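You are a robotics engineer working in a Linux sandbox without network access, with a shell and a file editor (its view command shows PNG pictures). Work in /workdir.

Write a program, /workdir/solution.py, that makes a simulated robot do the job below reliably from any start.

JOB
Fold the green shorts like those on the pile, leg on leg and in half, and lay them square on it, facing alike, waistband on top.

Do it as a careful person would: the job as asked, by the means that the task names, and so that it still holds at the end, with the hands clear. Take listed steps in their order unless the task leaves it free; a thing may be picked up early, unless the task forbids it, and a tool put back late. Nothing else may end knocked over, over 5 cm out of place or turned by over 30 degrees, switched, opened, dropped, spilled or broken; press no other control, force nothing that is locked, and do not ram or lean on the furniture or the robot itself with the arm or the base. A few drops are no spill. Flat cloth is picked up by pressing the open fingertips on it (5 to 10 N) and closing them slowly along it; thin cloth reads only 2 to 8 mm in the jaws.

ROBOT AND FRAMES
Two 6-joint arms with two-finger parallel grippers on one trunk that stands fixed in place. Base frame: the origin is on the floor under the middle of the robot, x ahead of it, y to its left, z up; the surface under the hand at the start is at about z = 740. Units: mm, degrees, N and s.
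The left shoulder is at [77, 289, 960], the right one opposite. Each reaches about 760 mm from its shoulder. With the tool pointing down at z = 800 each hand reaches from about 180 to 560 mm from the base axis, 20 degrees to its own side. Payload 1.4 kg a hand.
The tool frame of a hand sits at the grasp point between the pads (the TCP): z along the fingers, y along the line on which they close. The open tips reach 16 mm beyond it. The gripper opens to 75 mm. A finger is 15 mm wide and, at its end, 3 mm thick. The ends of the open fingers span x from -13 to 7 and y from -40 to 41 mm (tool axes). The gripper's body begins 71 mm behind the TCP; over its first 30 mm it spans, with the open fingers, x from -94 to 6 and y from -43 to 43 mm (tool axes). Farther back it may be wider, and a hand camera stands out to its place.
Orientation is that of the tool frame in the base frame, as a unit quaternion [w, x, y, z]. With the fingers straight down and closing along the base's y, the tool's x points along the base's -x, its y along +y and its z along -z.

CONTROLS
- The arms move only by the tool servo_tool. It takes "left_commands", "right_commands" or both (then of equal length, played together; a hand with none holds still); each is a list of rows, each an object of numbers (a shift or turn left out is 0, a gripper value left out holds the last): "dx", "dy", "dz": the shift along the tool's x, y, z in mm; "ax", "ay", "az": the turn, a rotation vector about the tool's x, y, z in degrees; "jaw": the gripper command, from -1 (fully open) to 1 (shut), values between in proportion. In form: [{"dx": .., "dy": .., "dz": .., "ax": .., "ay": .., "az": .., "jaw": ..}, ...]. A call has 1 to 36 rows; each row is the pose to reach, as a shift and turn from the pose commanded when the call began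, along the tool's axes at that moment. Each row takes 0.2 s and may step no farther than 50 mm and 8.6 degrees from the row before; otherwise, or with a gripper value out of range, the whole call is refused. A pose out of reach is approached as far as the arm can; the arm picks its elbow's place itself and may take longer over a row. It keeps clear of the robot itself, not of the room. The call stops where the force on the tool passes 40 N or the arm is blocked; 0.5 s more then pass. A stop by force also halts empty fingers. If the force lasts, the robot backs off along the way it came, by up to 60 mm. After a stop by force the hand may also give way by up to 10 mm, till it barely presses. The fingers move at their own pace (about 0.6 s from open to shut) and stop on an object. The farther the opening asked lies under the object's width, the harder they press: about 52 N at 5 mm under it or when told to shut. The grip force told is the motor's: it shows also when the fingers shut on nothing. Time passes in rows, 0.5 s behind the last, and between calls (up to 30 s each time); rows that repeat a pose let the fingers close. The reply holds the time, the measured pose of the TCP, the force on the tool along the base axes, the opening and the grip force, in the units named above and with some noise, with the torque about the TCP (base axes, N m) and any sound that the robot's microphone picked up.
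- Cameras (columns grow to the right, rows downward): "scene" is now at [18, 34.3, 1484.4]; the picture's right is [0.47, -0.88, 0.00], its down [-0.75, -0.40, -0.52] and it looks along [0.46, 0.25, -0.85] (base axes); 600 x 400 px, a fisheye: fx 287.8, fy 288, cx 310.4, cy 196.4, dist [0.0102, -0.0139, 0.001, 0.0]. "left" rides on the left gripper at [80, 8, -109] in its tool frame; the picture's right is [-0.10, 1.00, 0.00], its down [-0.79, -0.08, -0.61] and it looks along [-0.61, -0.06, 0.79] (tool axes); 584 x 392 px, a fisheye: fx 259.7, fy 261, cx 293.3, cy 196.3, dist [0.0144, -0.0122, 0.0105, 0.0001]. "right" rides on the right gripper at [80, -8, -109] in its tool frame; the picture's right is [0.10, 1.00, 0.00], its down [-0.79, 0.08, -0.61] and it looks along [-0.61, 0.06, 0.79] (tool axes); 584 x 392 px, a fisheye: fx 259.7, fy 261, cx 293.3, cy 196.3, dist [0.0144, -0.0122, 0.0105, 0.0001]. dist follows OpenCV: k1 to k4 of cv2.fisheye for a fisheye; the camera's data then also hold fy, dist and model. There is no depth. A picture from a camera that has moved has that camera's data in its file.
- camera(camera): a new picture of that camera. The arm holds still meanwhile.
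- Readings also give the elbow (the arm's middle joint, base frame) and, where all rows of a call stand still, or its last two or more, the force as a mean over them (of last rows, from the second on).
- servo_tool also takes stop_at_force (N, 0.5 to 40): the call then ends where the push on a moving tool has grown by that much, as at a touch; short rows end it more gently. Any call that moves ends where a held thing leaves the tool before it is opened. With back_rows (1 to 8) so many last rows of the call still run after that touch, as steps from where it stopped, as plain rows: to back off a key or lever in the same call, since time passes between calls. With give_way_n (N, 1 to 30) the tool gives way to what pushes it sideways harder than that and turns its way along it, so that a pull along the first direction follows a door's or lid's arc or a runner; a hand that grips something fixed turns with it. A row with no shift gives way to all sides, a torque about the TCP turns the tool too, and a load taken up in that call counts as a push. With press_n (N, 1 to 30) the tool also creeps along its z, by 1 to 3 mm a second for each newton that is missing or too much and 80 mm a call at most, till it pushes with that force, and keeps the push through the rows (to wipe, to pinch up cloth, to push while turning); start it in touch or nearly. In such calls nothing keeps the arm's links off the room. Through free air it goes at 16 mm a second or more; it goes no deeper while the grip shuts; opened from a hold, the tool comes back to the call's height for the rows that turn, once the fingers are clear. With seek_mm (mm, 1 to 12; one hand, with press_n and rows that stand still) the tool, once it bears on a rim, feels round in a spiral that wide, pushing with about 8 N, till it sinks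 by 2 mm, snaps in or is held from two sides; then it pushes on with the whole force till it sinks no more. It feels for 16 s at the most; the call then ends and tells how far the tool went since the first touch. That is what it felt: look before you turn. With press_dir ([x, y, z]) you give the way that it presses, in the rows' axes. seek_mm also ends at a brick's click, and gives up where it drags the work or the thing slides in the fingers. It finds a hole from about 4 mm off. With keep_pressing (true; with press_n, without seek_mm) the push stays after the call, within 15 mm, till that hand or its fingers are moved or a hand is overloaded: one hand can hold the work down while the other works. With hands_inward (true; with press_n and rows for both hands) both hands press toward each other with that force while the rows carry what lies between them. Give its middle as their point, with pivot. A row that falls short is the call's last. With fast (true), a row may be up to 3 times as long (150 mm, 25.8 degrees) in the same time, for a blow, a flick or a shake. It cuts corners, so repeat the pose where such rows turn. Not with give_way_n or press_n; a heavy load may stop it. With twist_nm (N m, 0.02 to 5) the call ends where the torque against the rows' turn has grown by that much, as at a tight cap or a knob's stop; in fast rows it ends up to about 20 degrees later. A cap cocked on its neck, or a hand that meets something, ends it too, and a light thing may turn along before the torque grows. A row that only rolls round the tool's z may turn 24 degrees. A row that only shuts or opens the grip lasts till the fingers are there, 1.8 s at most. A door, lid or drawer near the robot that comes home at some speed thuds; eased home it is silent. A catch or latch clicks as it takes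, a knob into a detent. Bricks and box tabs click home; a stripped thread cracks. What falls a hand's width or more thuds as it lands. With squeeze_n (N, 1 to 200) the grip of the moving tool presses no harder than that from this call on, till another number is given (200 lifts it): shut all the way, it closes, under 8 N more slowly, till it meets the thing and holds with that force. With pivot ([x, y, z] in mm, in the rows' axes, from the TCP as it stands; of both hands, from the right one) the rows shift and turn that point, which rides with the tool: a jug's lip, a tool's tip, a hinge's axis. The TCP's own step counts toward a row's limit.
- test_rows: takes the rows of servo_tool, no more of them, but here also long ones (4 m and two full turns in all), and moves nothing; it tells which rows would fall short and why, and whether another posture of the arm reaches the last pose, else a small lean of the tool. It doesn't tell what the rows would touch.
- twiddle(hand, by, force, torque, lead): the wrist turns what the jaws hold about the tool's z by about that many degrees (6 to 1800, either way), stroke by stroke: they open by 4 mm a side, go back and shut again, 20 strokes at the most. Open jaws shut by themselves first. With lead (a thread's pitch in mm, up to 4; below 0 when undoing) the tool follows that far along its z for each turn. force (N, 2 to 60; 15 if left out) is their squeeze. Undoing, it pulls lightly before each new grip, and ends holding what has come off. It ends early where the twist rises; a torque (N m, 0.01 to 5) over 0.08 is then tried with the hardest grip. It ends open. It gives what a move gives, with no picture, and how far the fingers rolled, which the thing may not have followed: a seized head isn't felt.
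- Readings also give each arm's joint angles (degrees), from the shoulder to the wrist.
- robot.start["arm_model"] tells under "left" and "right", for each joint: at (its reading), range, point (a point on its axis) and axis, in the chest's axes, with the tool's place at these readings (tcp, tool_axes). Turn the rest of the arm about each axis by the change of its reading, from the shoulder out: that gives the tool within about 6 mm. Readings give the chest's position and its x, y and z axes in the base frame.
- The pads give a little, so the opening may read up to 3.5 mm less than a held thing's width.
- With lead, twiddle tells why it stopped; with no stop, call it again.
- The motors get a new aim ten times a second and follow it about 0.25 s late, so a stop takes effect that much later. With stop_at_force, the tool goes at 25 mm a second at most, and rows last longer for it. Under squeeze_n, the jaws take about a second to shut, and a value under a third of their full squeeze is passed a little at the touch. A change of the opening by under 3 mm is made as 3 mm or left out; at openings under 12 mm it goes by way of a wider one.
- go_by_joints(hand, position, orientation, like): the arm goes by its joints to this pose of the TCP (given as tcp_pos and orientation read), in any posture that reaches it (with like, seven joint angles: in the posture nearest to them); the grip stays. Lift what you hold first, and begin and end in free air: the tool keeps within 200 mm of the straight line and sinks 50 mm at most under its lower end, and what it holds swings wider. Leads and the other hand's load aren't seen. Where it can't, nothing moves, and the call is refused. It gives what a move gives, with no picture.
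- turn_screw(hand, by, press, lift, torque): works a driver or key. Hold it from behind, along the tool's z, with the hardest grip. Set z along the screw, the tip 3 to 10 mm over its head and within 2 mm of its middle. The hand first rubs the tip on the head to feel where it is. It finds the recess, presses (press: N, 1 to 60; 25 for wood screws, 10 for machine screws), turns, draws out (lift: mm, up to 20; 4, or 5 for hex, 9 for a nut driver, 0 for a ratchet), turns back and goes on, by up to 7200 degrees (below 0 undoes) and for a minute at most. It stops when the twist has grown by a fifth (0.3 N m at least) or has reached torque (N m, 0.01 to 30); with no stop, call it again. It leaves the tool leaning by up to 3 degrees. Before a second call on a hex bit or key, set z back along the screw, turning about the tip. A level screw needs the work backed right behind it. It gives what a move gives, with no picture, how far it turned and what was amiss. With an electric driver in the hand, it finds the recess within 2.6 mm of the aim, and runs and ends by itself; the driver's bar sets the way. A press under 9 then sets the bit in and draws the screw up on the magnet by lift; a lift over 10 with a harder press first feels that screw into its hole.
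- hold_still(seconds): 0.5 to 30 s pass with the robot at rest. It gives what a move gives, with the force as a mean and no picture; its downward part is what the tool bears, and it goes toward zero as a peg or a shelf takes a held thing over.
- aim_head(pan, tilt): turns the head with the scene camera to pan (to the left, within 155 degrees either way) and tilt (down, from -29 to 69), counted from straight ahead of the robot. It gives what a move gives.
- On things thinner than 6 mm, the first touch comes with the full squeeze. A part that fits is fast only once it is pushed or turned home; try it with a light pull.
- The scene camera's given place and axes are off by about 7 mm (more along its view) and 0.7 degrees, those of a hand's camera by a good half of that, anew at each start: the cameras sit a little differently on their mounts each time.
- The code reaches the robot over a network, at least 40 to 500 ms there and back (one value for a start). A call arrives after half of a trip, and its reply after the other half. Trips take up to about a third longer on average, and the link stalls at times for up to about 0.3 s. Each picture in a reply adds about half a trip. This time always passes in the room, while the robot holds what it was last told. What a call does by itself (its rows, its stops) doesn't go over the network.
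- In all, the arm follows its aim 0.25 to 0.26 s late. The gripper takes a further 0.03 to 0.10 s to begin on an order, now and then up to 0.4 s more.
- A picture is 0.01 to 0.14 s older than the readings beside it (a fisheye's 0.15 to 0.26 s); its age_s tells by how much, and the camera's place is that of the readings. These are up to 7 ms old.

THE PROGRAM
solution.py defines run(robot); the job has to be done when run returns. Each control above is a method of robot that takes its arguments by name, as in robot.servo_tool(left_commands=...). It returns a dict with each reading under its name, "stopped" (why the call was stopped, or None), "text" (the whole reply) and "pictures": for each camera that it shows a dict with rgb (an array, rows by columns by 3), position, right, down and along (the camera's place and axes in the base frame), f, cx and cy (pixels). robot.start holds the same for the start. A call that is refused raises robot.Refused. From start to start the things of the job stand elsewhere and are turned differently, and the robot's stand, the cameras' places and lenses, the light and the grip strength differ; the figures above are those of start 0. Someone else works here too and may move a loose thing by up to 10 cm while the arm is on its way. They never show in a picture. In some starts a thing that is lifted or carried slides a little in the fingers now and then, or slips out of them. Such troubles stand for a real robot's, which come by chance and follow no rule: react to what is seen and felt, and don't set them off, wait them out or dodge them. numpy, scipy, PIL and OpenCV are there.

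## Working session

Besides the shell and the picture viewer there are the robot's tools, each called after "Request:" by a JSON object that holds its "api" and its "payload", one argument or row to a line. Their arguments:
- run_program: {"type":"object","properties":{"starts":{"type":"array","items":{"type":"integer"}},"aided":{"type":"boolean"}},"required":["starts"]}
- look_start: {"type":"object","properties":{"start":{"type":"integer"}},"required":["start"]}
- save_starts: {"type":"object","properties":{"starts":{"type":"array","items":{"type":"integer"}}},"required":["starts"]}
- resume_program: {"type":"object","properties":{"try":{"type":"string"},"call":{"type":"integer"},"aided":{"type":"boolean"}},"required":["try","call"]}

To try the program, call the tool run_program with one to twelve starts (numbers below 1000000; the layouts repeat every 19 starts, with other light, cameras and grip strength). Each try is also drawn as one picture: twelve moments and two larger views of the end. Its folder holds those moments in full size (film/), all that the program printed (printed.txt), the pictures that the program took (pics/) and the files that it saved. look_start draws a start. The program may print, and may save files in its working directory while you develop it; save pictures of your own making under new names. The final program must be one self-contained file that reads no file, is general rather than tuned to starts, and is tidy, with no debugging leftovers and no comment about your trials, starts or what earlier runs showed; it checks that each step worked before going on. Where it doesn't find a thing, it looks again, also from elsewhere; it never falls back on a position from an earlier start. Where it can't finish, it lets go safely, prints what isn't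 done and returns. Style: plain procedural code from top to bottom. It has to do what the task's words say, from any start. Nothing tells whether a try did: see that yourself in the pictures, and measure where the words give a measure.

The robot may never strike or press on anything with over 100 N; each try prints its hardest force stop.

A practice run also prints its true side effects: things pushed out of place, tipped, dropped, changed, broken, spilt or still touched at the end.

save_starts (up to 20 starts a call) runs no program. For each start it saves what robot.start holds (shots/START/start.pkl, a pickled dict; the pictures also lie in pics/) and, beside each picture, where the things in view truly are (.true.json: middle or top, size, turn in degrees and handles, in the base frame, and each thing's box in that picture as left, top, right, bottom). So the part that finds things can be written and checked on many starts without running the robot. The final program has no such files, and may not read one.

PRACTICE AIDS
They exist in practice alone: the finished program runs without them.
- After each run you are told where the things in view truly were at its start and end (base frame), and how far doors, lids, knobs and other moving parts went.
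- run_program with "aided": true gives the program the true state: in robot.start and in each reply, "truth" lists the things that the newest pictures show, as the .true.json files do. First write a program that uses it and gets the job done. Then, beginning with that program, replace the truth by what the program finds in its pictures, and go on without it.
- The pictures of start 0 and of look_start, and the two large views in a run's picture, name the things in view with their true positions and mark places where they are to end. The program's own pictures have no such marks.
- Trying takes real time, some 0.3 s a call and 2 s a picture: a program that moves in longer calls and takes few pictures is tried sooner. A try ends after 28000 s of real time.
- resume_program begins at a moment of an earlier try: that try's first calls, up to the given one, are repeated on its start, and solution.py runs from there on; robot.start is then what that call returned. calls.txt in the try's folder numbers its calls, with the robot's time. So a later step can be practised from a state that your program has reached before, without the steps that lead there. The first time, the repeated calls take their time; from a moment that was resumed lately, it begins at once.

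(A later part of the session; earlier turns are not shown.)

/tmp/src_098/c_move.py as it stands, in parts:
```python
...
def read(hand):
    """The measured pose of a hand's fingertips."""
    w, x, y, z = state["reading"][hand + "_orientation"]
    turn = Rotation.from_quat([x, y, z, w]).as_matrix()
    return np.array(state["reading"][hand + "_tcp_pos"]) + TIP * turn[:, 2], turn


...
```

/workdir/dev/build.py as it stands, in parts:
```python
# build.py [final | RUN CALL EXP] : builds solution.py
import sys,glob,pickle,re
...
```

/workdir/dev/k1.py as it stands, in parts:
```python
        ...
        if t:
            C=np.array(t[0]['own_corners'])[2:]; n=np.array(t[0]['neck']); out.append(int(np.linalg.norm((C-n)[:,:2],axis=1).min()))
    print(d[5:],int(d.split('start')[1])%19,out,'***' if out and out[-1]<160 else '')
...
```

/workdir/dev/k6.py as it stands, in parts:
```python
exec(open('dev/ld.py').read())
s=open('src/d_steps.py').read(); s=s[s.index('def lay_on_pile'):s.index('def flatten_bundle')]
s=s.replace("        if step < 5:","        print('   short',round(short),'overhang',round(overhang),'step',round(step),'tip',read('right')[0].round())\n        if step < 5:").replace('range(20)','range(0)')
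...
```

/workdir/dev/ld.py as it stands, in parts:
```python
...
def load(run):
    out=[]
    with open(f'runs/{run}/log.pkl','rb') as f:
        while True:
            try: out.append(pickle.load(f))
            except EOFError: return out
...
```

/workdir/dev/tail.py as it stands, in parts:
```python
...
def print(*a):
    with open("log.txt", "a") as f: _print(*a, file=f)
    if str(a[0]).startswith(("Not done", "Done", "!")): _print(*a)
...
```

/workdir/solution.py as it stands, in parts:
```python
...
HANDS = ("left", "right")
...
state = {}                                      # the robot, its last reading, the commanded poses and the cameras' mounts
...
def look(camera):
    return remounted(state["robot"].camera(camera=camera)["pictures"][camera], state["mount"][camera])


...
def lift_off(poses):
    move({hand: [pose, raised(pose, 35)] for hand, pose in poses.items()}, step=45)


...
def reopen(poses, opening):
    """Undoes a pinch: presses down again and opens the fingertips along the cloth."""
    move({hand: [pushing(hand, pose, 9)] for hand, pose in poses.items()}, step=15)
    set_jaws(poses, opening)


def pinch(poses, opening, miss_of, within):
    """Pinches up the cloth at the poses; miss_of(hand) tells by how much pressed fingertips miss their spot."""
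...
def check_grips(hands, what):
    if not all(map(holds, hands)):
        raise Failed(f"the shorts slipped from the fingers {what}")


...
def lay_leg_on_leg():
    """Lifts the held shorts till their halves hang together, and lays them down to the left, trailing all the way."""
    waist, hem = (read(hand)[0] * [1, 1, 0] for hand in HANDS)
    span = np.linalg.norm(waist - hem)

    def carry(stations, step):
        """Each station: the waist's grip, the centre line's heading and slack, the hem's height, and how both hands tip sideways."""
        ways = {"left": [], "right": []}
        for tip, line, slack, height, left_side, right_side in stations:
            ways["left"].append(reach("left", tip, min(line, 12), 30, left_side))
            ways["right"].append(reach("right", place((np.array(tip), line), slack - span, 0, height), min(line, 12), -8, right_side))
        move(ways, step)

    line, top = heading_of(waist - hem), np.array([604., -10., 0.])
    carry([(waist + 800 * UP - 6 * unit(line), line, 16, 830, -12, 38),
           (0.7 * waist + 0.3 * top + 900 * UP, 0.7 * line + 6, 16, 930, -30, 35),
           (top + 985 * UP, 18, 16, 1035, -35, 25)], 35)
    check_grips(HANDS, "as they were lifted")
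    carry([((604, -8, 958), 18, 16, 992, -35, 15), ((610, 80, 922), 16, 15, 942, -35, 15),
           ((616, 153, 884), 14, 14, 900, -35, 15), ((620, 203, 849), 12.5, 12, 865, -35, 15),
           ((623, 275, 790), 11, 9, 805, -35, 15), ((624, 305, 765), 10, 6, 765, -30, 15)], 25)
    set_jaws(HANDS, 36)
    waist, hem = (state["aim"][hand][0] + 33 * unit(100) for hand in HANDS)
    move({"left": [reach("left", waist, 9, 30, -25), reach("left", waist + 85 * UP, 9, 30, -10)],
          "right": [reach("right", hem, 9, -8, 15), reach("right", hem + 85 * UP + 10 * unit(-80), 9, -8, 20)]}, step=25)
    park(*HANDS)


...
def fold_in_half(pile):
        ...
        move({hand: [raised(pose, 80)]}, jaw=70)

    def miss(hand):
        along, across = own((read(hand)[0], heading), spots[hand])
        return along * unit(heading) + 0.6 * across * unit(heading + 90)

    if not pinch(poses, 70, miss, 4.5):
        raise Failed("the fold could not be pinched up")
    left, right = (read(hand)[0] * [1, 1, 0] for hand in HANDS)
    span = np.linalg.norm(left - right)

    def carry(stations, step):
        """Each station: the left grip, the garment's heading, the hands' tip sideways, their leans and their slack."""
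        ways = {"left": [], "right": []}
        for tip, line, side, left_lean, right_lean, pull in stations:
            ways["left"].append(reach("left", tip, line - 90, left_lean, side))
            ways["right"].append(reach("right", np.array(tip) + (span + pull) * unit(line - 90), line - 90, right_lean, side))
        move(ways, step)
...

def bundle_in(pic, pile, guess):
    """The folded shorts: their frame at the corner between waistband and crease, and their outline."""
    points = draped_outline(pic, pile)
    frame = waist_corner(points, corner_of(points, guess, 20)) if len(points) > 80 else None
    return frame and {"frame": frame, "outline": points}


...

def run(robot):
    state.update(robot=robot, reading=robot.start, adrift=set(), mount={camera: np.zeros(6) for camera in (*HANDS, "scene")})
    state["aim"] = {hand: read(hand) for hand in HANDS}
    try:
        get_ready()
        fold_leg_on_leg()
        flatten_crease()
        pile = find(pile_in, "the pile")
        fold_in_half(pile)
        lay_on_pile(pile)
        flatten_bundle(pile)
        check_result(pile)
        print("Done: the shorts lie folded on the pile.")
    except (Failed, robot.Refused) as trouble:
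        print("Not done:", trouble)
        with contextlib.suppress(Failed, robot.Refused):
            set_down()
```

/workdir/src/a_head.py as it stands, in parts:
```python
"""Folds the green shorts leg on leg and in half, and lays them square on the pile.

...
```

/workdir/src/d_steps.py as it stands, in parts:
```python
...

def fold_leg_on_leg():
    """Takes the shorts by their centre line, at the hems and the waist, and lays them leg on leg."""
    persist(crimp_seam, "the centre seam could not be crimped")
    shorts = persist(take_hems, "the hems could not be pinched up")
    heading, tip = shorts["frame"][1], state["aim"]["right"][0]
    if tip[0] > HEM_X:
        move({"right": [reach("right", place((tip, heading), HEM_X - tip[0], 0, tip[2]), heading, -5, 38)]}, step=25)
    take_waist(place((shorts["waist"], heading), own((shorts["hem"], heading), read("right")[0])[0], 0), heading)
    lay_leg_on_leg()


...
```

View /workdir/dev/a.png

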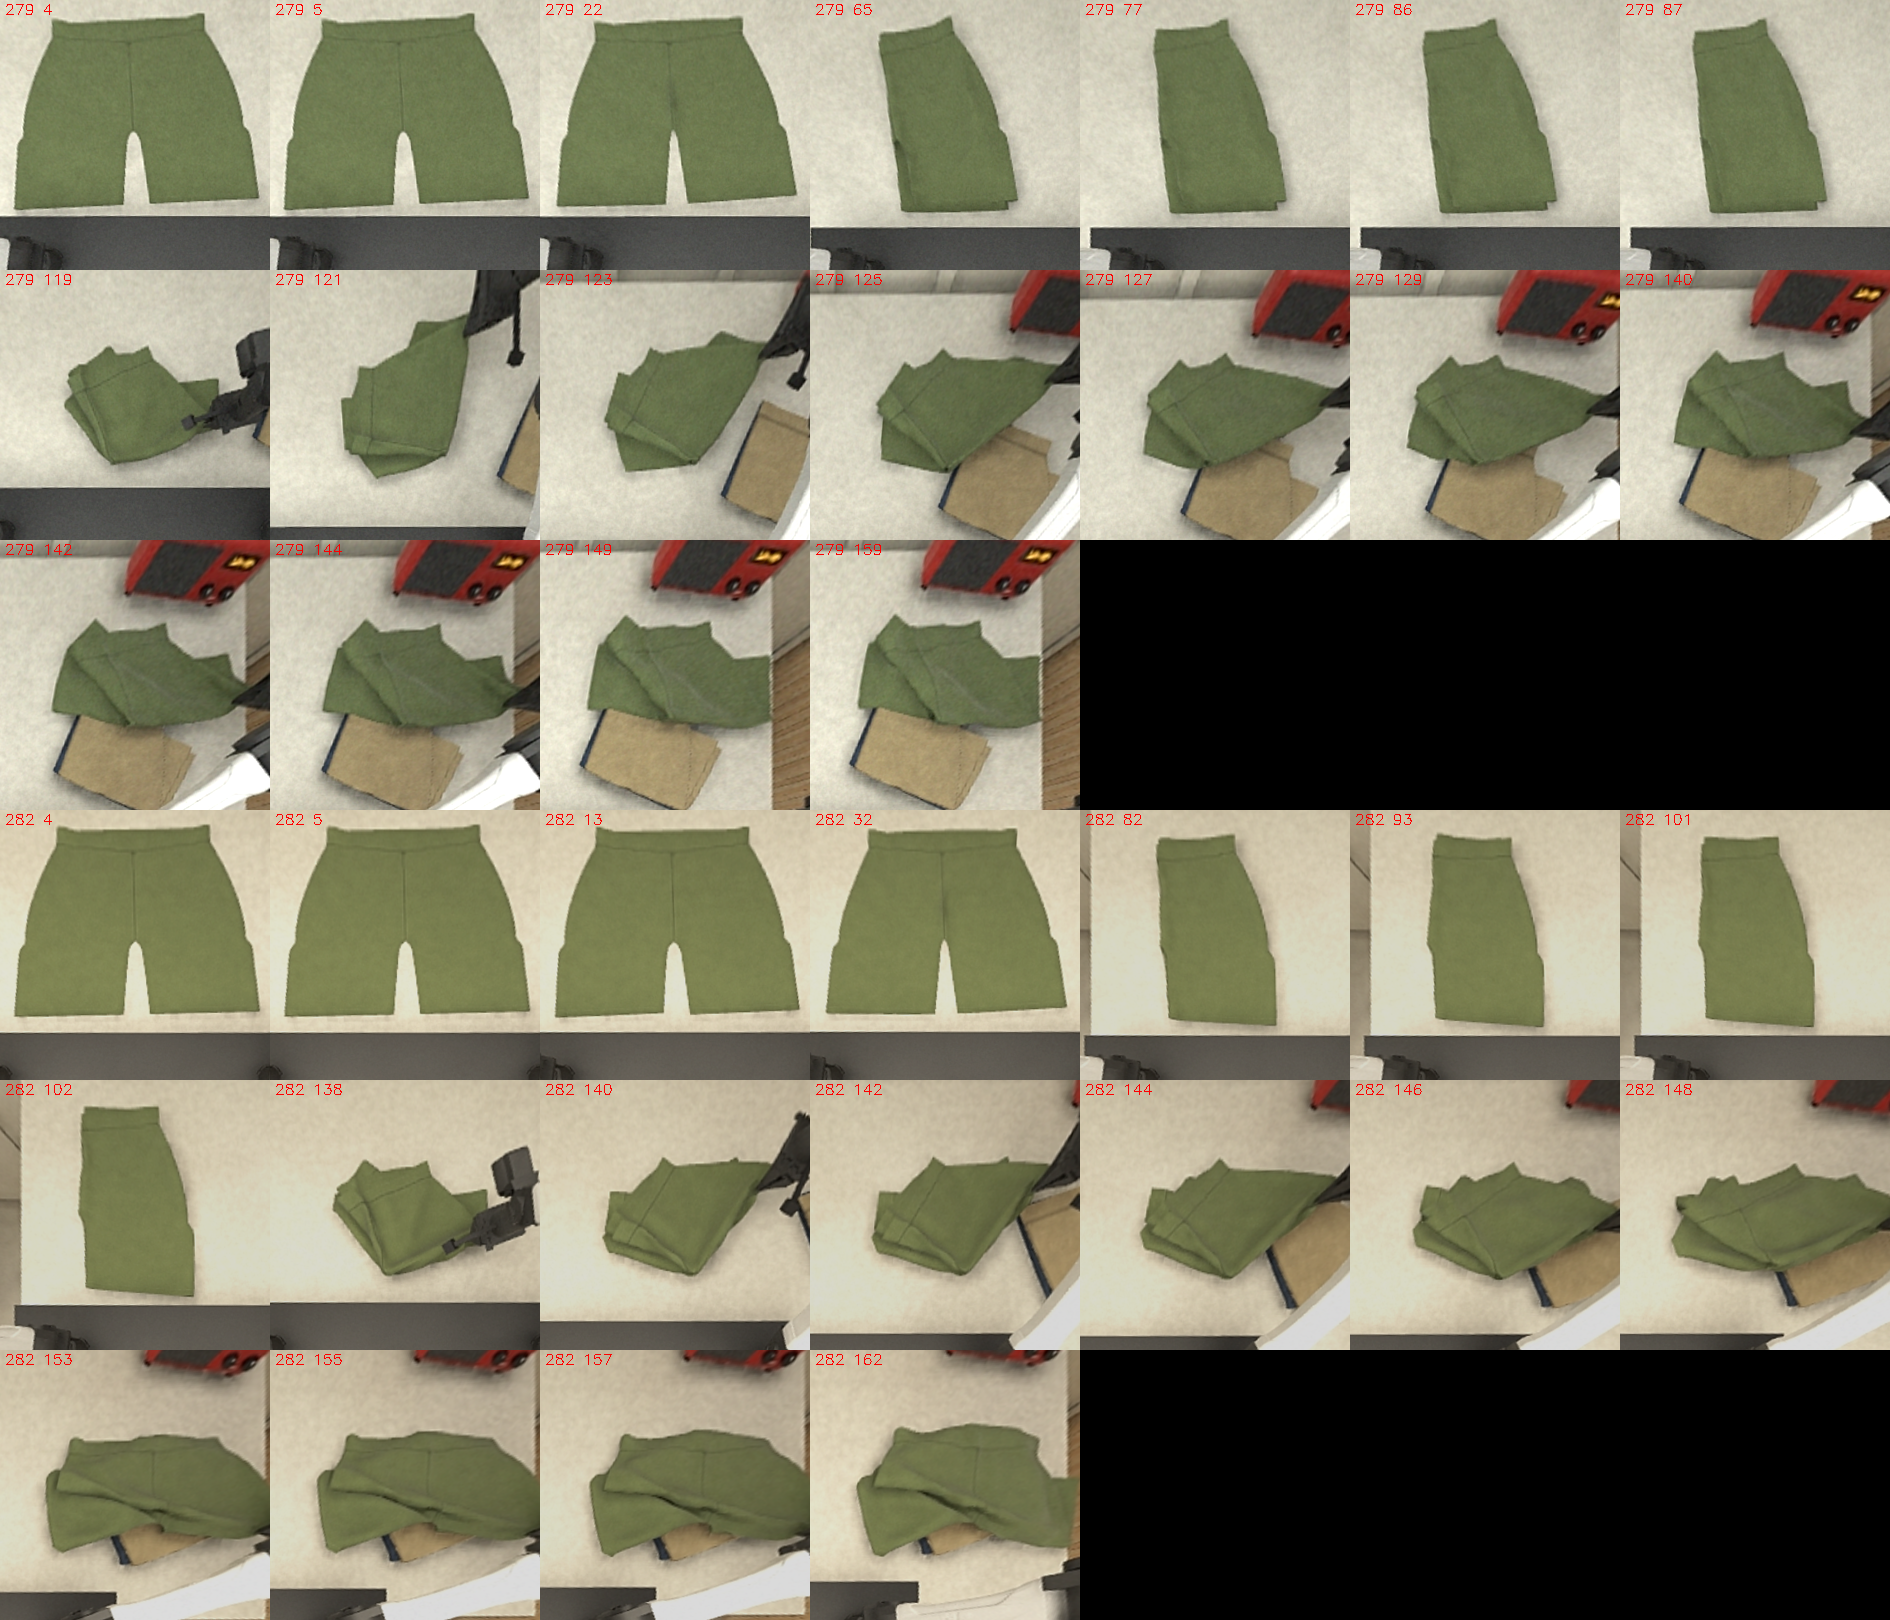

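View /workdir/dev/b.png

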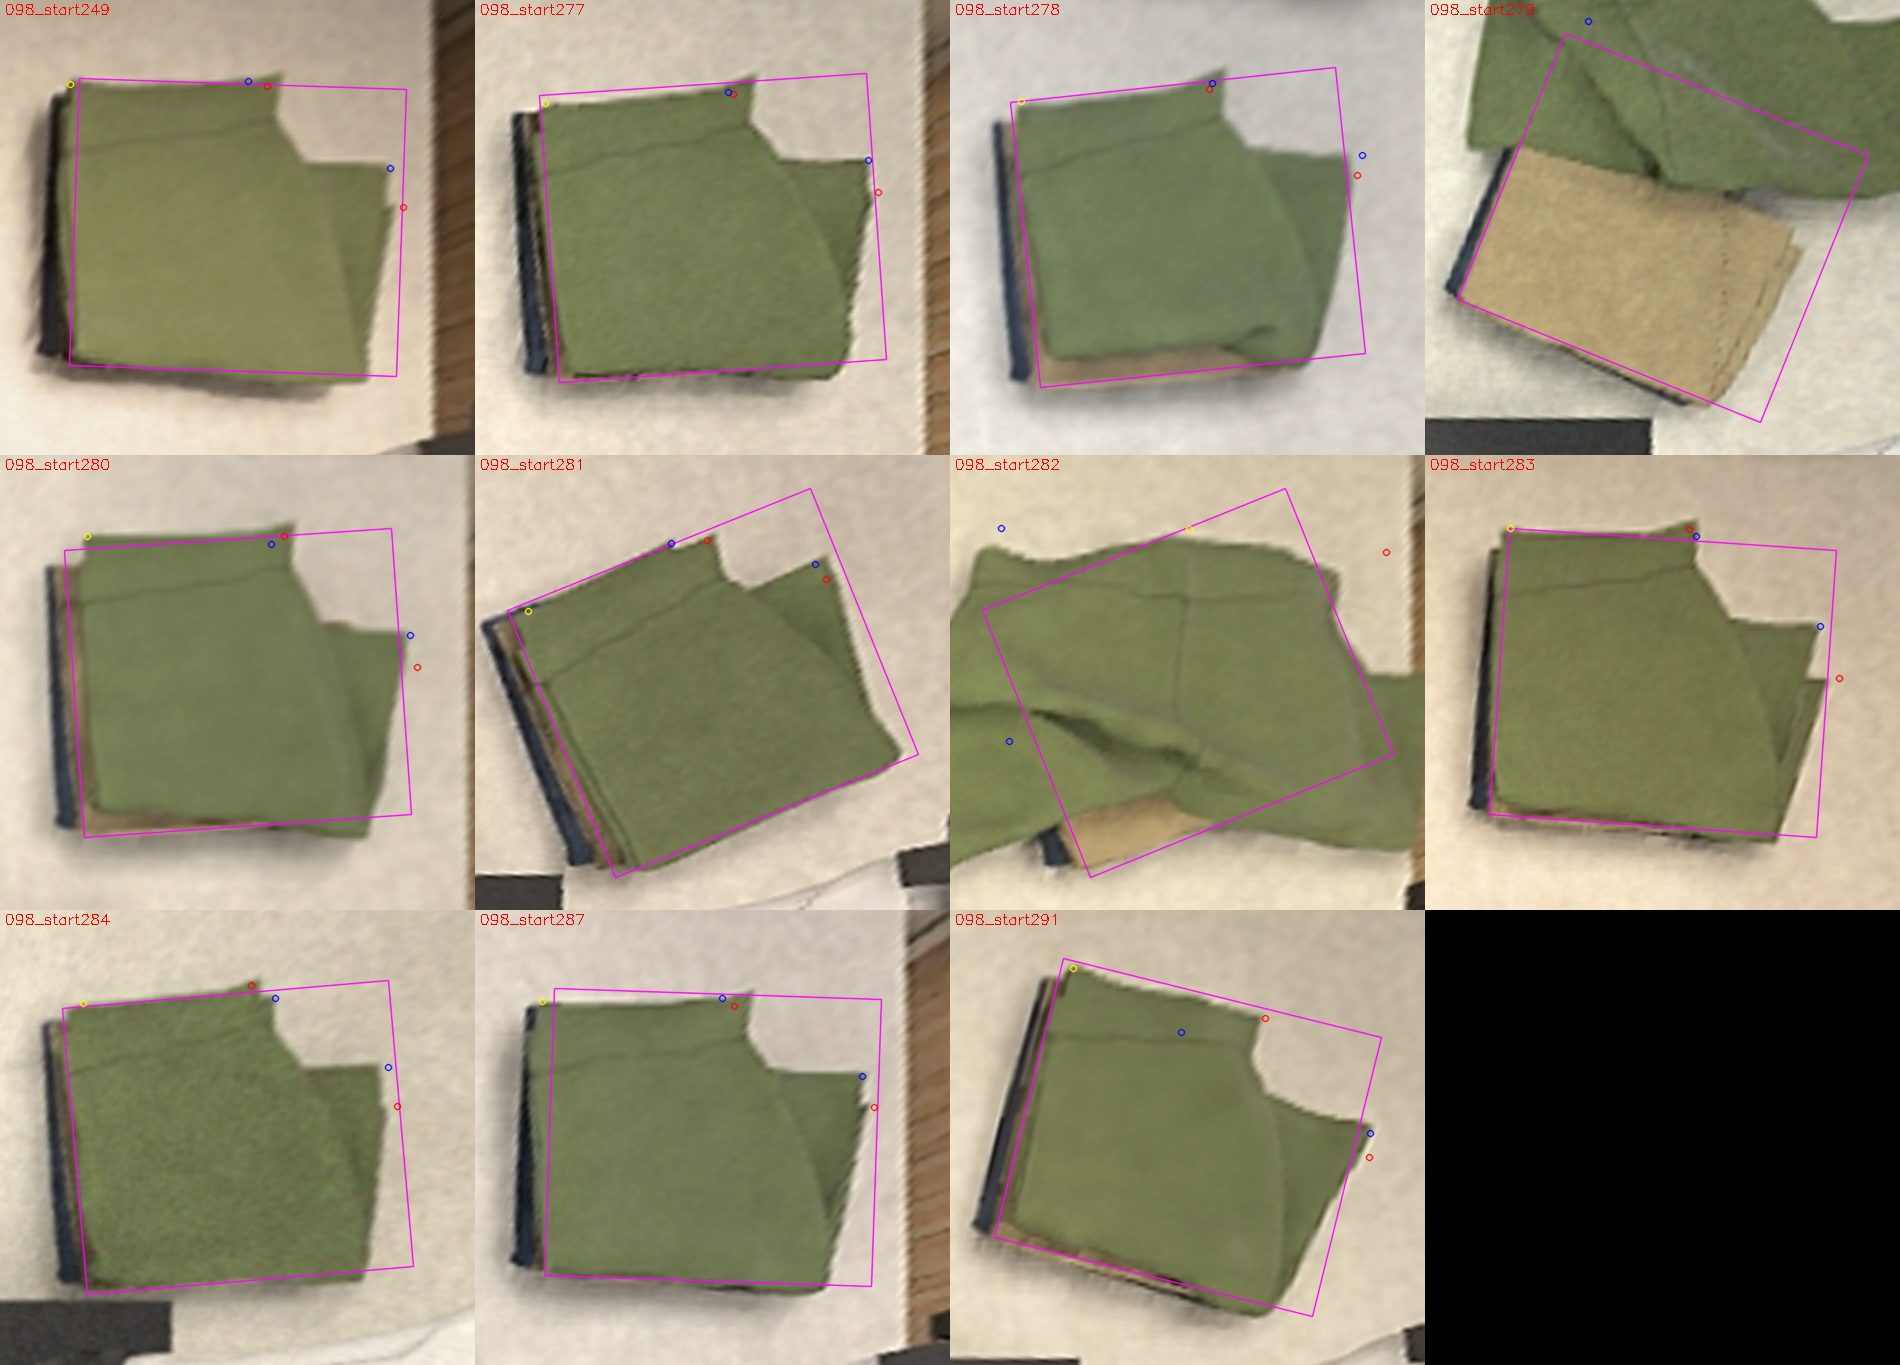

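```bash
cd /workdir; grep -n "^def press" -A78 src/c_move.py; grep -n "^def holds" -A6 src/c_move.py; cat > dev/k8.py <<'E'
exec(open('dev/ld.py').read())
import os
for d in sorted(glob.glob('runs/09[4-8]*')):
    F=sorted(glob.glob(d+'/pics/*scene.png'))[1:]; N=[int(os.path.basename(f)[:3]) for f in F]
    k=max(i for i in range(len(N)-1) if N[i+1]-N[i]>18 and i<len(N)-6); print(d[6:8]+d[-3:],N[k+1]-N[k],end=' | ')
print()
for d in sorted(glob.glob('runs/090*')+glob.glob('runs/093*')):
    A=load(d[5:]); R=[r for r in A if r.get('stage')=='fold_in_half' and 'reading' in r and r['reading']]
    W=[(round(r['reading']['left_width'],1),round(r['reading']['right_width'],1)) for r in R]
    print(d[5:],len(W),[w for w in W if w[1]<15][:4],W[-1])
E
timeout 60 python3 dev/k8.py; for r in 279 282 283; do echo $r; python3 - <<E
L=[l.split() for l in open('runs/098_start$r/calls.txt') if l[0].isdigit()]
T=[float(l[1]) for l in L]; C=[i for i,l in enumerate(L) if l[3]=='camera']
a,b=max(((a,b) for a,b in zip(C,C[1:]) if b-a>15 and b<len(L)-15),key=lambda x:x[0]); print([round(T[i]-T[i-1],1) for i in range(a+1,b)])
E
done
```

```text
171:def press(poses, opening, force=9):
172-    """Presses open fingertips on the cloth and rolls each hand till both tips bear. Returns the levelled poses."""
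173-    poses = dict(poses)
174-    move({hand: [(tip + 30 * UP + 12 * unit(heading_of(tip - FOOT[hand]) + 90), turn), (tip + 25 * UP, turn)]
175-          for hand, (tip, turn) in poses.items()}, step=45, jaw=opening)
176-    stride, last = dict.fromkeys(poses, 3.), dict.fromkeys(poses, 0.)
177-    for _ in range(5):
178-        move({hand: [pushing(hand, pose, force)] for hand, pose in poses.items()}, step=15)
179-        level = True
180-        for hand, (tip, turn) in poses.items():
181-            moment = read(hand)[1][:, 0] @ state["reading"][hand + "_moment"]
182-            share = np.clip(moment / (max(state["reading"][hand + "_force"][2], 4) * opening / 2000), -1, 1)
183-            if abs(share) > 0.5 and stride[hand] > 1:
184-                stride[hand] /= 2 if share * last[hand] < 0 else 1
185-                poses[hand] = tip, turn @ Rotation.from_euler("x", share * stride[hand], degrees=True).as_matrix()
186-                level, last[hand] = False, share
187-        if level:
188-            break
189-    return poses
190-
191-
192-def lift_off(poses):
193-    move({hand: [pose, raised(pose, 35)] for hand, pose in poses.items()}, step=45)
194-
195-
196-def shut(poses):
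197-    """Shuts pressed fingertips slowly and takes the pressure off the table."""
198-    rows = [{"jaw": float(1 - 2 * width / 75)} for width in np.arange(state["reading"][[*poses][0] + "_width"] - 5, 16, -5)]
199-    if rows and not send(dict.fromkeys(poses, rows), squeeze_n=45):
200-        move({hand: [pushing(hand, pose, 9)] for hand, pose in poses.items()}, step=15)
201-    set_jaws(poses, 0)
202-    move({hand: [pose] for hand, pose in poses.items()}, jaw=0, squeeze_n=200)
203-
204-
205-def reopen(poses, opening):
206-    """Undoes a pinch: presses down again and opens the fingertips along the cloth."""
207-    move({hand: [pushing(hand, pose, 9)] for hand, pose in poses.items()}, step=15)
208-    set_jaws(poses, opening)
209-
210-
211-def pinch(poses, opening, miss_of, within):
212-    """Pinches up the cloth at the poses; miss_of(hand) tells by how much pressed fingertips miss their spot."""
213-    for attempt in range(6):
214-        poses = press(poses, opening)
215-        misses = {hand: miss_of(hand) for hand in poses}
216-        if attempt >= 3 or max(map(np.linalg.norm, misses.values())) < within:
217-            shut(poses)
218-            if all(map(holds, poses)):
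219-                return True
220-            reopen(poses, opening)
221-        lift_off(poses)
222-        poses = {hand: (tip + misses[hand], turn) for hand, (tip, turn) in poses.items()}
223-    return False
224-
225-
226-def let_go(sweeps):
227-    """Opens the hands, which lie on a fold, and draws each out of it along its sweep and up."""
228-    set_jaws(sweeps, 36)
229-    aims = {hand: state["aim"][hand] for hand in sweeps}
230-    move({hand: [(tip + sweeps[hand], turn), (tip + sweeps[hand] + 90 * UP, turn)] for hand, (tip, turn) in aims.items()})
231-
232-
233-def draw(hand, spot, shift, yaw, opening):
234-    """Presses the fingertips lightly on the cloth and draws it along the table."""
235-    start, end = (reach(hand, point, yaw, free=(40, 45, 0)) for point in (spot, spot + shift))
236-    swing({hand: raised(start, 60)}, jaw=opening)
237-    move({hand: [raised(start, 20), pushing(hand, start, 5), pushing(hand, end, 5)]}, step=18)
238-    lift_off({hand: (read(hand)[0], end[1])})
239-
240-
241-def pat(hand, spots, yaw):
242-    """Presses the folds flat at these spots with the fingertips a little apart; leaves out those beyond reach."""
243-    poses = [reach(hand, spot, yaw, free=(40, 50, 0)) for spot in spots if np.linalg.norm((spot - FOOT[hand])[:2]) < LEFT_REACH]
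244-    if poses:
245-        swing({hand: raised(poses[0], 70)}, jaw=16)
246-        move({hand: [way for pose in poses
247-                     for way in (raised(pose, 45), raised(pose, 15), pose, *[pushing(hand, pose, 13)] * 2, raised(pose, 45))]})
75:def holds(hand):
76-    """Whether there is cloth between the shut fingers."""
77-    return 1.5 < state["reading"][hand + "_width"] < 25
78-
79-
80-def send(rows, **options):
81-    """Plays each hand's rows. Returns whether they all ran; if not, the hands go on from where they stand."""
94209 27 | 94210 31 | 94211 36 | 94212 30 | 94213 28 | 94215 29 | 94217 31 | 94218 28 | 94219 33 | 94221 28 | 94225 26 | 94226 38 | 95229 27 | 95233 28 | 95235 32 | 95237 31 | 95239 31 | 95240 37 | 95241 26 | 95242 32 | 95243 25 | 95244 32 | 95245 34 | 95246 38 | 96249 34 | 96251 30 | 96253 29 | 96255 29 | 96256 31 | 96257 29 | 96259 32 | 96260 29 | 96261 33 | 96262 29 | 96263 27 | 96264 38 | 97249 27 | 97266 31 | 97267 26 | 97268 36 | 97269 29 | 97270 31 | 97271 35 | 97272 29 | 97273 28 | 97274 26 | 97275 30 | 97276 28 | 98249 38 | 98277 29 | 98278 26 | 98279 32 | 98280 33 | 98281 31 | 98282 36 | 98283 35 | 98284 27 | 98287 36 | 98291 29 | 
090_start133 1 [] (74.9, 74.9)
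090_start134 1 [] (74.6, 75.0)
090_start135 1 [] (74.9, 74.6)
090_start136 1 [] (75.0, 74.7)
090_start137 1 [] (74.6, 74.6)
090_start139 1 [] (75.0, 74.6)
090_start141 1 [] (74.9, 74.6)
090_start142 1 [] (74.9, 74.5)
090_start143 1 [] (74.5, 74.5)
090_start147 1 [] (75.1, 74.7)
090_start149 1 [] (74.6, 75.0)
090_start150 1 [] (75.0, 74.6)
093_start157 1 [] (75.1, 75.1)
093_start159 1 [] (74.9, 74.7)
093_start161 1 [] (75.0, 74.7)
093_start162 1 [] (74.9, 74.5)
093_start163 1 [] (74.9, 74.5)
093_start164 1 [] (75.0, 74.6)
093_start165 1 [] (74.9, 74.5)
093_start166 1 [] (75.0, 74.7)
093_start167 1 [] (74.4, 74.7)
093_start168 1 [] (75.0, 74.6)
093_start170 1 [] (74.7, 74.7)
093_start180 1 [] (75.0, 74.6)
279
[6.2, 0.8, 5.8, 1.4, 1.3, 1.8, 0.8, 0.8, 0.9, 0.8, 1.3, 1.0, 2.1, 0.9, 0.8, 0.9, 0.8, 3.8, 1.9, 1.6, 1.2, 4.3, 5.5, 1.1, 1.4, 5.3]
282
[6.3, 0.9, 6.1, 0.9, 1.6, 2.1, 0.8, 1.6, 1.1, 2.1, 0.9, 0.9, 0.9, 0.9, 1.6, 1.3, 2.1, 0.9, 0.9, 0.9, 0.9, 4.6, 1.9, 1.5, 1.3, 4.6, 5.7, 1.1, 1.4, 5.5]
283
[4.8, 1.3, 5.8, 0.8, 1.5, 1.8, 0.8, 0.8, 0.8, 1.0, 1.3, 1.1, 1.9, 0.8, 1.0, 1.2, 1.1, 1.8, 1.3, 1.1, 1.8, 3.9, 1.2, 1.2, 4.4, 5.5, 0.9, 1.4, 5.7]
```

```bash
cd /workdir; cat > dev/k9.py <<'E'
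exec(open('dev/ld.py').read())
for d in sorted(glob.glob('runs/09[3-8]*')):
    L=[l.split() for l in open(d+'/calls.txt') if l[0].isdigit()]
    T=[float(l[1]) for l in L]; C=[i for i,l in enumerate(L) if l[3]=='camera']
    a,b=max(((a,b) for a,b in zip(C,C[1:]) if b-a>15 and b<len(L)-15),key=lambda x:x[0]); dt=[round(T[i]-T[i-1],1) for i in range(a+1,b)]
    if dt[-8]<3: print(d[5:],dt[-11:-5])
for d in sorted(glob.glob('runs/08[5-9]*')+glob.glob('runs/090*')+glob.glob('runs/093*')):
    try: A=load(d[5:])
    except Exception: continue
    R=[r for r in A if r.get('stage')=='lay_on_pile' and r.get('reading')]; H=[r for r in A if r.get('stage')=='fold_leg_on_leg' and r.get('reading') and r['reading']['right_width']<15]
    t=[t for r in R[:1] for t in r['truth'] or [] if t['name']=='green shorts']
    if R: print(d[5:8],d[-3:],[round(r['reading']['right_width'],1) for r in R[:3]],[round(r['reading']['right_width'],1) for r in H[:1]],int(np.linalg.norm(np.subtract(*t[0]['own_corners'][2:]))) if t else '',end=' | ')
E
timeout 60 python3 dev/k9.py; sed -n 80,125p src/c_move.py; grep -n "^def set_jaws" -A8 src/c_move.py; grep -n "^def pushing" -A12 src/c_move.py
```

```text
093_start157 [0.9, 1.0, 3.5, 2.0, 1.3, 1.3]
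093_start159 [0.9, 0.8, 13.3, 1.8, 1.4, 1.2]
093_start162 [0.8, 0.9, 0.8, 2.8, 1.4, 1.2]
093_start163 [1.0, 1.0, 3.6, 2.2, 1.8, 1.4]
093_start165 [0.9, 0.9, 3.4, 1.9, 1.5, 1.3]
093_start167 [2.4, 1.2, 4.8, 2.3, 1.7, 1.7]
093_start170 [0.9, 1.0, 0.9, 2.9, 1.4, 1.3]
093_start180 [0.9, 1.0, 8.2, 2.1, 1.9, 1.3]
094_start210 [1.1, 1.2, 5.0, 2.1, 1.6, 1.5]
094_start211 [0.9, 0.9, 4.9, 1.9, 1.4, 1.3]
094_start212 [0.9, 0.9, 0.9, 2.9, 1.6, 1.3]
094_start213 [2.4, 1.2, 4.9, 2.2, 2.0, 1.6]
094_start215 [0.9, 1.0, 5.0, 2.1, 1.4, 1.5]
094_start218 [0.9, 0.8, 4.4, 2.0, 1.6, 1.2]
094_start219 [1.1, 1.0, 1.0, 2.9, 1.5, 1.4]
094_start226 [0.8, 0.8, 4.9, 1.9, 1.5, 1.3]
095_start229 [1.1, 2.0, 4.0, 1.9, 1.1, 1.3]
095_start233 [2.5, 1.2, 5.2, 2.3, 1.6, 2.1]
095_start237 [1.7, 1.3, 2.3, 2.9, 1.3, 1.9]
095_start239 [1.2, 1.1, 3.8, 2.1, 2.2, 1.4]
095_start241 [1.0, 2.0, 3.2, 1.9, 1.2, 1.4]
095_start242 [0.8, 0.9, 3.4, 1.7, 1.2, 1.3]
095_start244 [1.2, 2.2, 13.4, 2.0, 1.4, 1.4]
095_start245 [1.0, 1.0, 4.2, 2.0, 1.9, 1.4]
095_start246 [1.0, 0.9, 8.1, 2.0, 1.7, 1.3]
096_start251 [0.8, 0.9, 5.1, 2.1, 1.4, 1.2]
096_start253 [0.9, 0.9, 0.8, 2.9, 1.3, 1.3]
096_start256 [0.9, 0.8, 3.2, 2.0, 1.4, 1.2]
096_start257 [1.0, 0.9, 0.8, 2.8, 1.2, 1.2]
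096_start259 [0.8, 0.9, 5.2, 2.4, 1.2, 1.3]
096_start261 [2.3, 1.1, 4.3, 2.0, 5.8, 1.6]
096_start264 [0.9, 0.9, 0.9, 2.8, 1.4, 1.5]
097_start266 [1.0, 1.1, 3.8, 2.2, 1.5, 1.4]
097_start269 [0.8, 0.9, 9.7, 1.8, 1.4, 1.2]
097_start270 [1.2, 2.1, 13.3, 2.0, 1.7, 1.3]
097_start271 [0.8, 0.9, 4.4, 2.6, 1.4, 1.2]
097_start272 [2.4, 1.2, 9.3, 2.2, 2.0, 1.5]
097_start273 [1.3, 1.2, 4.7, 2.3, 1.9, 1.6]
097_start274 [1.3, 2.1, 4.1, 2.2, 1.7, 1.5]
097_start275 [1.5, 2.4, 5.1, 2.3, 1.7, 1.7]
097_start276 [0.9, 0.8, 3.4, 1.8, 1.2, 1.3]
098_start249 [0.8, 0.9, 4.9, 1.9, 1.2, 1.3]
098_start278 [1.4, 1.4, 2.4, 2.9, 1.2, 1.3]
098_start279 [0.9, 0.8, 3.8, 1.9, 1.6, 1.2]
098_start280 [1.0, 1.1, 3.4, 2.1, 2.0, 1.4]
098_start281 [0.9, 1.0, 3.5, 1.9, 1.8, 1.4]
098_start282 [0.9, 0.9, 4.6, 1.9, 1.5, 1.3]
098_start284 [2.1, 0.9, 0.9, 2.8, 1.3, 1.8]
098_start287 [0.9, 0.8, 5.0, 2.0, 1.6, 1.3]
098_start291 [1.1, 0.9, 3.4, 2.2, 1.6, 1.3]
085 t10 [6.6, 6.6, 6.6] [] 73 | 085 rt3 [8.0, 7.2, 7.2] [] 32 | 085 rt6 [5.5, 5.3, 5.3] [] 35 | 085 rt9 [3.5, 3.5, 3.5] [] 30 | 086 t10 [6.2, 6.2, 6.2] [] 35 | 086 t13 [6.3, 6.1, 6.1] [] 26 | 086 rt3 [6.5, 6.5, 6.5] [] 33 | 086 rt9 [5.9, 5.9, 5.9] [] 32 | 088 114 [7.7, 7.0, 7.0] [] 39 | 088 118 [6.8, 6.8, 6.8] [] 32 | 088 119 [5.7, 5.5, 5.5] [] 42 | 088 121 [4.9, 4.9, 4.8] [] 36 | 088 122 [5.0, 4.8, 4.8] [] 27 | 088 125 [7.4, 7.1, 7.1] [] 31 | 089 126 [5.6, 5.6, 5.6] [] 32 | 089 128 [6.5, 6.5, 6.5] [] 34 | 089 129 [6.8, 6.8, 6.8] [] 29 | 089 130 [6.7, 6.7, 6.7] [] 30 | 089 131 [6.6, 6.6, 6.2] [] 42 | 089 132 [7.4, 7.2, 7.2] [] 32 | 090 133 [5.0, 5.0, 5.0] [] 37 | 090 134 [3.6, 3.6, 3.5] [] 39 | 090 135 [5.4, 5.4, 5.1] [] 32 | 090 136 [4.8, 4.8, 4.8] [] 43 | 090 137 [6.6, 6.6, 6.6] [] 27 | 090 139 [4.4, 4.4, 4.2] [] 29 | 090 141 [6.0, 6.0, 6.0] [] 31 | 090 142 [6.8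, 6.8, 6.5] [] 26 | 090 143 [6.2, 6.2, 6.2] [] 34 | 090 147 [6.3, 6.3, 6.3] [] 27 | 090 149 [6.7, 6.7, 6.6] [] 30 | 090 150 [7.0, 7.0, 7.0] [] 31 | 093 157 [6.7, 6.7, 6.7] [] 32 | 093 159 [6.7, 6.7, 6.7] [] 35 | 093 161 [6.1, 6.1, 6.1] [] 29 | 093 162 [6.8, 6.8, 6.8] [] 31 | 093 163 [7.0, 7.0, 7.0] [] 37 | 093 164 [7.0, 6.8, 6.8] [] 28 | 093 165 [5.9, 5.9, 5.9] [] 27 | 093 166 [7.4, 7.4, 7.1] [] 32 | 093 167 [6.3, 6.3, 6.3] [] 32 | 093 168 [6.8, 6.8, 6.8] [] 28 | 093 170 [7.1, 7.1, 7.1] [] 21 | 093 180 [6.0, 5.8, 5.8] [] 28 | def send(rows, **options):
    """Plays each hand's rows. Returns whether they all ran; if not, the hands go on from where they stand."""
    reply = state["reading"] = state["robot"].servo_tool(**{hand + "_commands": rows[hand] for hand in rows}, **options)
    if reply["stopped"] or "out of reach" in reply["text"]:
        state["aim"].update({hand: read(hand) for hand in rows})
        state["adrift"] |= set() if reply["stopped"] else set(rows)
        return False
    return True


def move(ways, step=30., jaw=None, skips=8, **options):
    """Takes the hands together through their lists of poses, past a few out of reach. Returns whether they got to the end."""
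    ways = {hand: [state["aim"][hand], *[reachable(hand, pose) for pose in way]] for hand, way in ways.items()}
    poses = {hand: [] for hand in ways}
    for legs in zip(*[zip(way, way[1:]) for way in ways.values()]):
        turns = [Rotation.from_matrix(a[1].T @ b[1]).as_rotvec() for a, b in legs]
        count = int(max(1, *[np.ceil(np.linalg.norm(b[0] - a[0]) / step) for a, b in legs],
                        *[np.ceil(np.degrees(np.linalg.norm(turn)) / 8) for turn in turns]))
        for hand, (a, b), turn in zip(ways, legs, turns):
            poses[hand] += [(a[0] + f * (b[0] - a[0]), a[1] @ Rotation.from_rotvec(f * turn).as_matrix())
                            for f in np.arange(1, count + 1) / count]
    while any(poses.values()):
        commands = {}
        for hand in ways:
            tip0, turn0 = state["aim"][hand]
            rows = commands[hand] = []
            for tip, turn in poses[hand][:36]:
                shift = turn0.T @ (tip - TIP * turn[:, 2] - tip0 + TIP * turn0[:, 2])
                twist = Rotation.from_matrix(turn0.T @ turn).as_rotvec(degrees=True)
                rows.append(dict(zip(("dx", "dy", "dz", "ax", "ay", "az"), map(float, [*shift, *twist]))))
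                if jaw is not None:
                    rows[-1]["jaw"] = float(1 - 2 * jaw / 75)
        if not send(commands, **options):
            row = re.search(r"row (\d+)[^\n]*(short by|left the tool)", state["reading"]["text"])
            rest = {hand: poses[hand][int(row[1]):] if row else [] for hand in ways}
            return skips > 0 and any(rest.values()) and move(rest, step, jaw, skips - 1, **options)
        for hand in ways:
            state["aim"][hand], poses[hand] = poses[hand][:36][-1], poses[hand][36:]
    return True


def set_jaws(hands, opening):
    move({hand: [state["aim"][hand]] for hand in hands}, jaw=opening, squeeze_n=45)


def swing(poses, jaw=None):
121:def set_jaws(hands, opening):
122-    move({hand: [state["aim"][hand]] for hand in hands}, jaw=opening, squeeze_n=45)
123-
124-
125-def swing(poses, jaw=None):
126-    """Takes empty hands to these poses, each on an arc round its arm's foot."""
127-    ways = {}
128-    for hand, pose in poses.items():
129-        ends = []
60:def pushing(hand, pose, force):
61-    """The command with which the soft arm pushes down with this force when it rests at the pose."""
62-    tip, turn = pose
63-    _, (points,), (axes,) = arm(hand, tip, turn[None])
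64-    give = np.nan_to_num((axes * np.cross(tip - points, -force * UP)).sum(1)) / JOINT_STIFFNESS
65-    return tip + give @ np.nan_to_num(np.cross(axes, tip - points)), Rotation.from_rotvec(give @ axes).as_matrix() @ turn
66-
67-
68-def read(hand):
69-    """The measured pose of a hand's fingertips."""
70-    w, x, y, z = state["reading"][hand + "_orientation"]
71-    turn = Rotation.from_quat([x, y, z, w]).as_matrix()
72-    return np.array(state["reading"][hand + "_tcp_pos"]) + TIP * turn[:, 2], turn
```

```bash
cd /workdir; cp solution.py /tmp/solution_098.py; python3 - <<'E'
L=[l.split() for l in open('runs/098_start279/calls.txt') if l[0].isdigit()]
C=[i for i,l in enumerate(L) if l[3]=='camera']
a,b=max(((a,b) for a,b in zip(C,C[1:]) if b-a>15 and b<len(L)-15),key=lambda x:x[0]); print(L[b-8:b+1]); print('resume at',L[b-6][0])
s=open('/tmp/solution_098.py').read()
i=s.index('    left, right = (read(hand)[0] * [1, 1, 0] for hand in HANDS)\n    span = np.linalg.norm(left - right)'); j=s.index('def bundle_in')
rest=s[i:j].replace('    check_grips(HANDS, "as they were lifted")','    W("lifted"); look("scene")')
s+='''

def W(t):
    print(t, state["reading"]["left_width"], state["reading"]["right_width"], read("right")[0].round(), state["reading"]["right_force"])


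def rest():
'''+rest+'''
def run(robot):
    state.update(robot=robot, reading=robot.start, adrift=set(), mount={camera: np.zeros(6) for camera in (*HANDS, "scene")})
    state["aim"] = {hand: read(hand) for hand in HANDS}
    W("pinched")
    poses = dict(state["aim"])
    reopen(poses, 70)
    lift_off(poses)
    print(pinch(poses, 70, lambda hand: np.zeros(3), 4.5))
    W("again")
    rest()
    W("laid"); look("scene")
'''
open('solution.py','w').write(s); compile(s,'s','exec')
E
```

```text
[['86', '168.2', 's', 'servo_tool'], ['87', '169.8', 's', 'servo_tool'], ['88', '171.0', 's', 'servo_tool'], ['89', '175.3', 's', 'servo_tool'], ['90', '180.8', 's', 'servo_tool'], ['91', '181.9', 's', 'servo_tool'], ['92', '183.3', 's', 'servo_tool'], ['93', '188.6', 's', 'servo_tool'], ['94', '188.7', 's', 'camera']]
resume at 88
```

```bash
cd /workdir; cp solution.py /tmp/probe_solution.py; cp /tmp/solution_098.py solution.py; sed -n 185,245p src/c_move.py; grep -n "def fold_in_half" -A70 src/*.py | cut -d- -f3- | head -120
```

```text
                poses[hand] = tip, turn @ Rotation.from_euler("x", share * stride[hand], degrees=True).as_matrix()
                level, last[hand] = False, share
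        if level:
            break
    return poses


def lift_off(poses):
    move({hand: [pose, raised(pose, 35)] for hand, pose in poses.items()}, step=45)


def shut(poses):
    """Shuts pressed fingertips slowly and takes the pressure off the table."""
    rows = [{"jaw": float(1 - 2 * width / 75)} for width in np.arange(state["reading"][[*poses][0] + "_width"] - 5, 16, -5)]
    if rows and not send(dict.fromkeys(poses, rows), squeeze_n=45):
        move({hand: [pushing(hand, pose, 9)] for hand, pose in poses.items()}, step=15)
    set_jaws(poses, 0)
    move({hand: [pose] for hand, pose in poses.items()}, jaw=0, squeeze_n=200)


def reopen(poses, opening):
    """Undoes a pinch: presses down again and opens the fingertips along the cloth."""
    move({hand: [pushing(hand, pose, 9)] for hand, pose in poses.items()}, step=15)
    set_jaws(poses, opening)


def pinch(poses, opening, miss_of, within):
    """Pinches up the cloth at the poses; miss_of(hand) tells by how much pressed fingertips miss their spot."""
    for attempt in range(6):
        poses = press(poses, opening)
        misses = {hand: miss_of(hand) for hand in poses}
        if attempt >= 3 or max(map(np.linalg.norm, misses.values())) < within:
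            shut(poses)
            if all(map(holds, poses)):
                return True
            reopen(poses, opening)
        lift_off(poses)
        poses = {hand: (tip + misses[hand], turn) for hand, (tip, turn) in poses.items()}
    return False


def let_go(sweeps):
    """Opens the hands, which lie on a fold, and draws each out of it along its sweep and up."""
    set_jaws(sweeps, 36)
    aims = {hand: state["aim"][hand] for hand in sweeps}
    move({hand: [(tip + sweeps[hand], turn), (tip + sweeps[hand] + 90 * UP, turn)] for hand, (tip, turn) in aims.items()})


def draw(hand, spot, shift, yaw, opening):
    """Presses the fingertips lightly on the cloth and draws it along the table."""
    start, end = (reach(hand, point, yaw, free=(40, 45, 0)) for point in (spot, spot + shift))
    swing({hand: raised(start, 60)}, jaw=opening)
    move({hand: [raised(start, 20), pushing(hand, start, 5), pushing(hand, end, 5)]}, step=18)
    lift_off({hand: (read(hand)[0], end[1])})


def pat(hand, spots, yaw):
    """Presses the folds flat at these spots with the fingertips a little apart; leaves out those beyond reach."""
    poses = [reach(hand, spot, yaw, free=(40, 50, 0)) for spot in spots if np.linalg.norm((spot - FOOT[hand])[:2]) < LEFT_REACH]
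    if poses:
        swing({hand: raised(poses[0], 70)}, jaw=16)
src/d_steps.py:238:def fold_in_half(pile):
    """Lifts the shorts along the fold line and lays them down toward the robot, waistband on top.

    The right hand keeps its hold on the fold.
    """
    folded = find(leg_on_leg_in, "the shorts, folded leg on leg")
    if not (430 < folded["length"] < 520 and 265 < folded["width"] < 350):
        raise Failed("the shorts do not lie leg on leg")
    frame = fold_line(folded, pile)
    heading, (along, across) = frame[1], own(frame, folded["outline"])
    right_edge, left_edge = np.percentile(across[abs(along) < 25], [20, 80])
    spots = {"left": place(frame, 0, left_edge - FOLD_INSET["left"], TABLE + 4),
             "right": place(frame, 0, right_edge + FOLD_INSET["right"], TABLE + 4)}
    poses = {hand: reach(hand, spots[hand], heading - 90, lean, free=(12, 50, 0)) for hand, lean in zip(HANDS, (18, -18))}
    for hand, pose in poses.items():
        swing({hand: raised(pose, 110)})
        move({hand: [raised(pose, 80)]}, jaw=70)

    def miss(hand):
        along, across = own((read(hand)[0], heading), spots[hand])
        return along * unit(heading) + 0.6 * across * unit(heading + 90)

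    if not pinch(poses, 70, miss, 4.5):
        raise Failed("the fold could not be pinched up")
    left, right = (read(hand)[0] * [1, 1, 0] for hand in HANDS)
    span = np.linalg.norm(left - right)

    def carry(stations, step):
        """Each station: the left grip, the garment's heading, the hands' tip sideways, their leans and their slack."""
        ways = {"left": [], "right": []}
        for tip, line, side, left_lean, right_lean, pull in stations:
            ways["left"].append(reach("left", tip, line - 90, left_lean, side))
            ways["right"].append(reach("right", np.array(tip) + (span + pull) * unit(line - 90), line - 90, right_lean, side))
        move(ways, step)

    line = heading_of(left - right) - 90
    carry([(left + 830 * UP, line, 0, 18, -15, 5), (left + [0, -8, 930], line + 1, 0, 16, -8, 10),
           (left + [30, -28, 1040], line + 4, 15, 14, 0, 15), ((570, 150, 1045), 18, 35, 12, 6, 22)], 35)
    check_grips(HANDS, "as they were lifted")
    carry([((560, 147, 1005), 18, 35, 12, 6, 22), ((529, 105, 965), 18, 35, 12, 6, 22), ((464, 84, 920), 18, 35, 12, 6, 22),
           ((378, 72, 865), 18, 30, 12, 6, 22), ((313, 67, 815), 18, 20, 18, -3, 22), ((260, 60, 768), 18, 10, 18, -3, 22)], 25)
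    let_go({"left": 22 * unit(198) + 8 * unit(108)})
    park("left")
    check_grips(["right"], "as they were laid down")


def bundle_in(pic, pile, guess):
    """The folded shorts: their frame at the corner between waistband and crease, and their outline."""
    points = draped_outline(pic, pile)
    frame = waist_corner(points, corner_of(points, guess, 20)) if len(points) > 80 else None
    return frame and {"frame": frame, "outline": points}


def find_bundle(pile, guess, follow=False):
    """Looks for the folded shorts; with follow, also for whether the pile has been moved."""
    return find(lambda pic: bundle_in(pic, followed(pile, pic) if follow else pile, guess), "the folded shorts")


def fold_at(bundle, level):
    """How far along its frame the bundle's folded edge lies, at this level across it."""
    along, across = own(bundle["frame"], bundle["outline"])
    return along[abs(across - level) < 25].min(initial=0)


def trailed(heading, shift):
    """The bundle's heading after its grip has been pulled a short way."""
    return heading + np.degrees(shift @ unit(heading + TOW_DIAGONAL + 90) / TOW_ARM)


def tow_path(tip, heading, steering, distance):
    """Where the grip and the heading go when the bundle trails a grip that is pulled off its diagonal by these angles."""
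```

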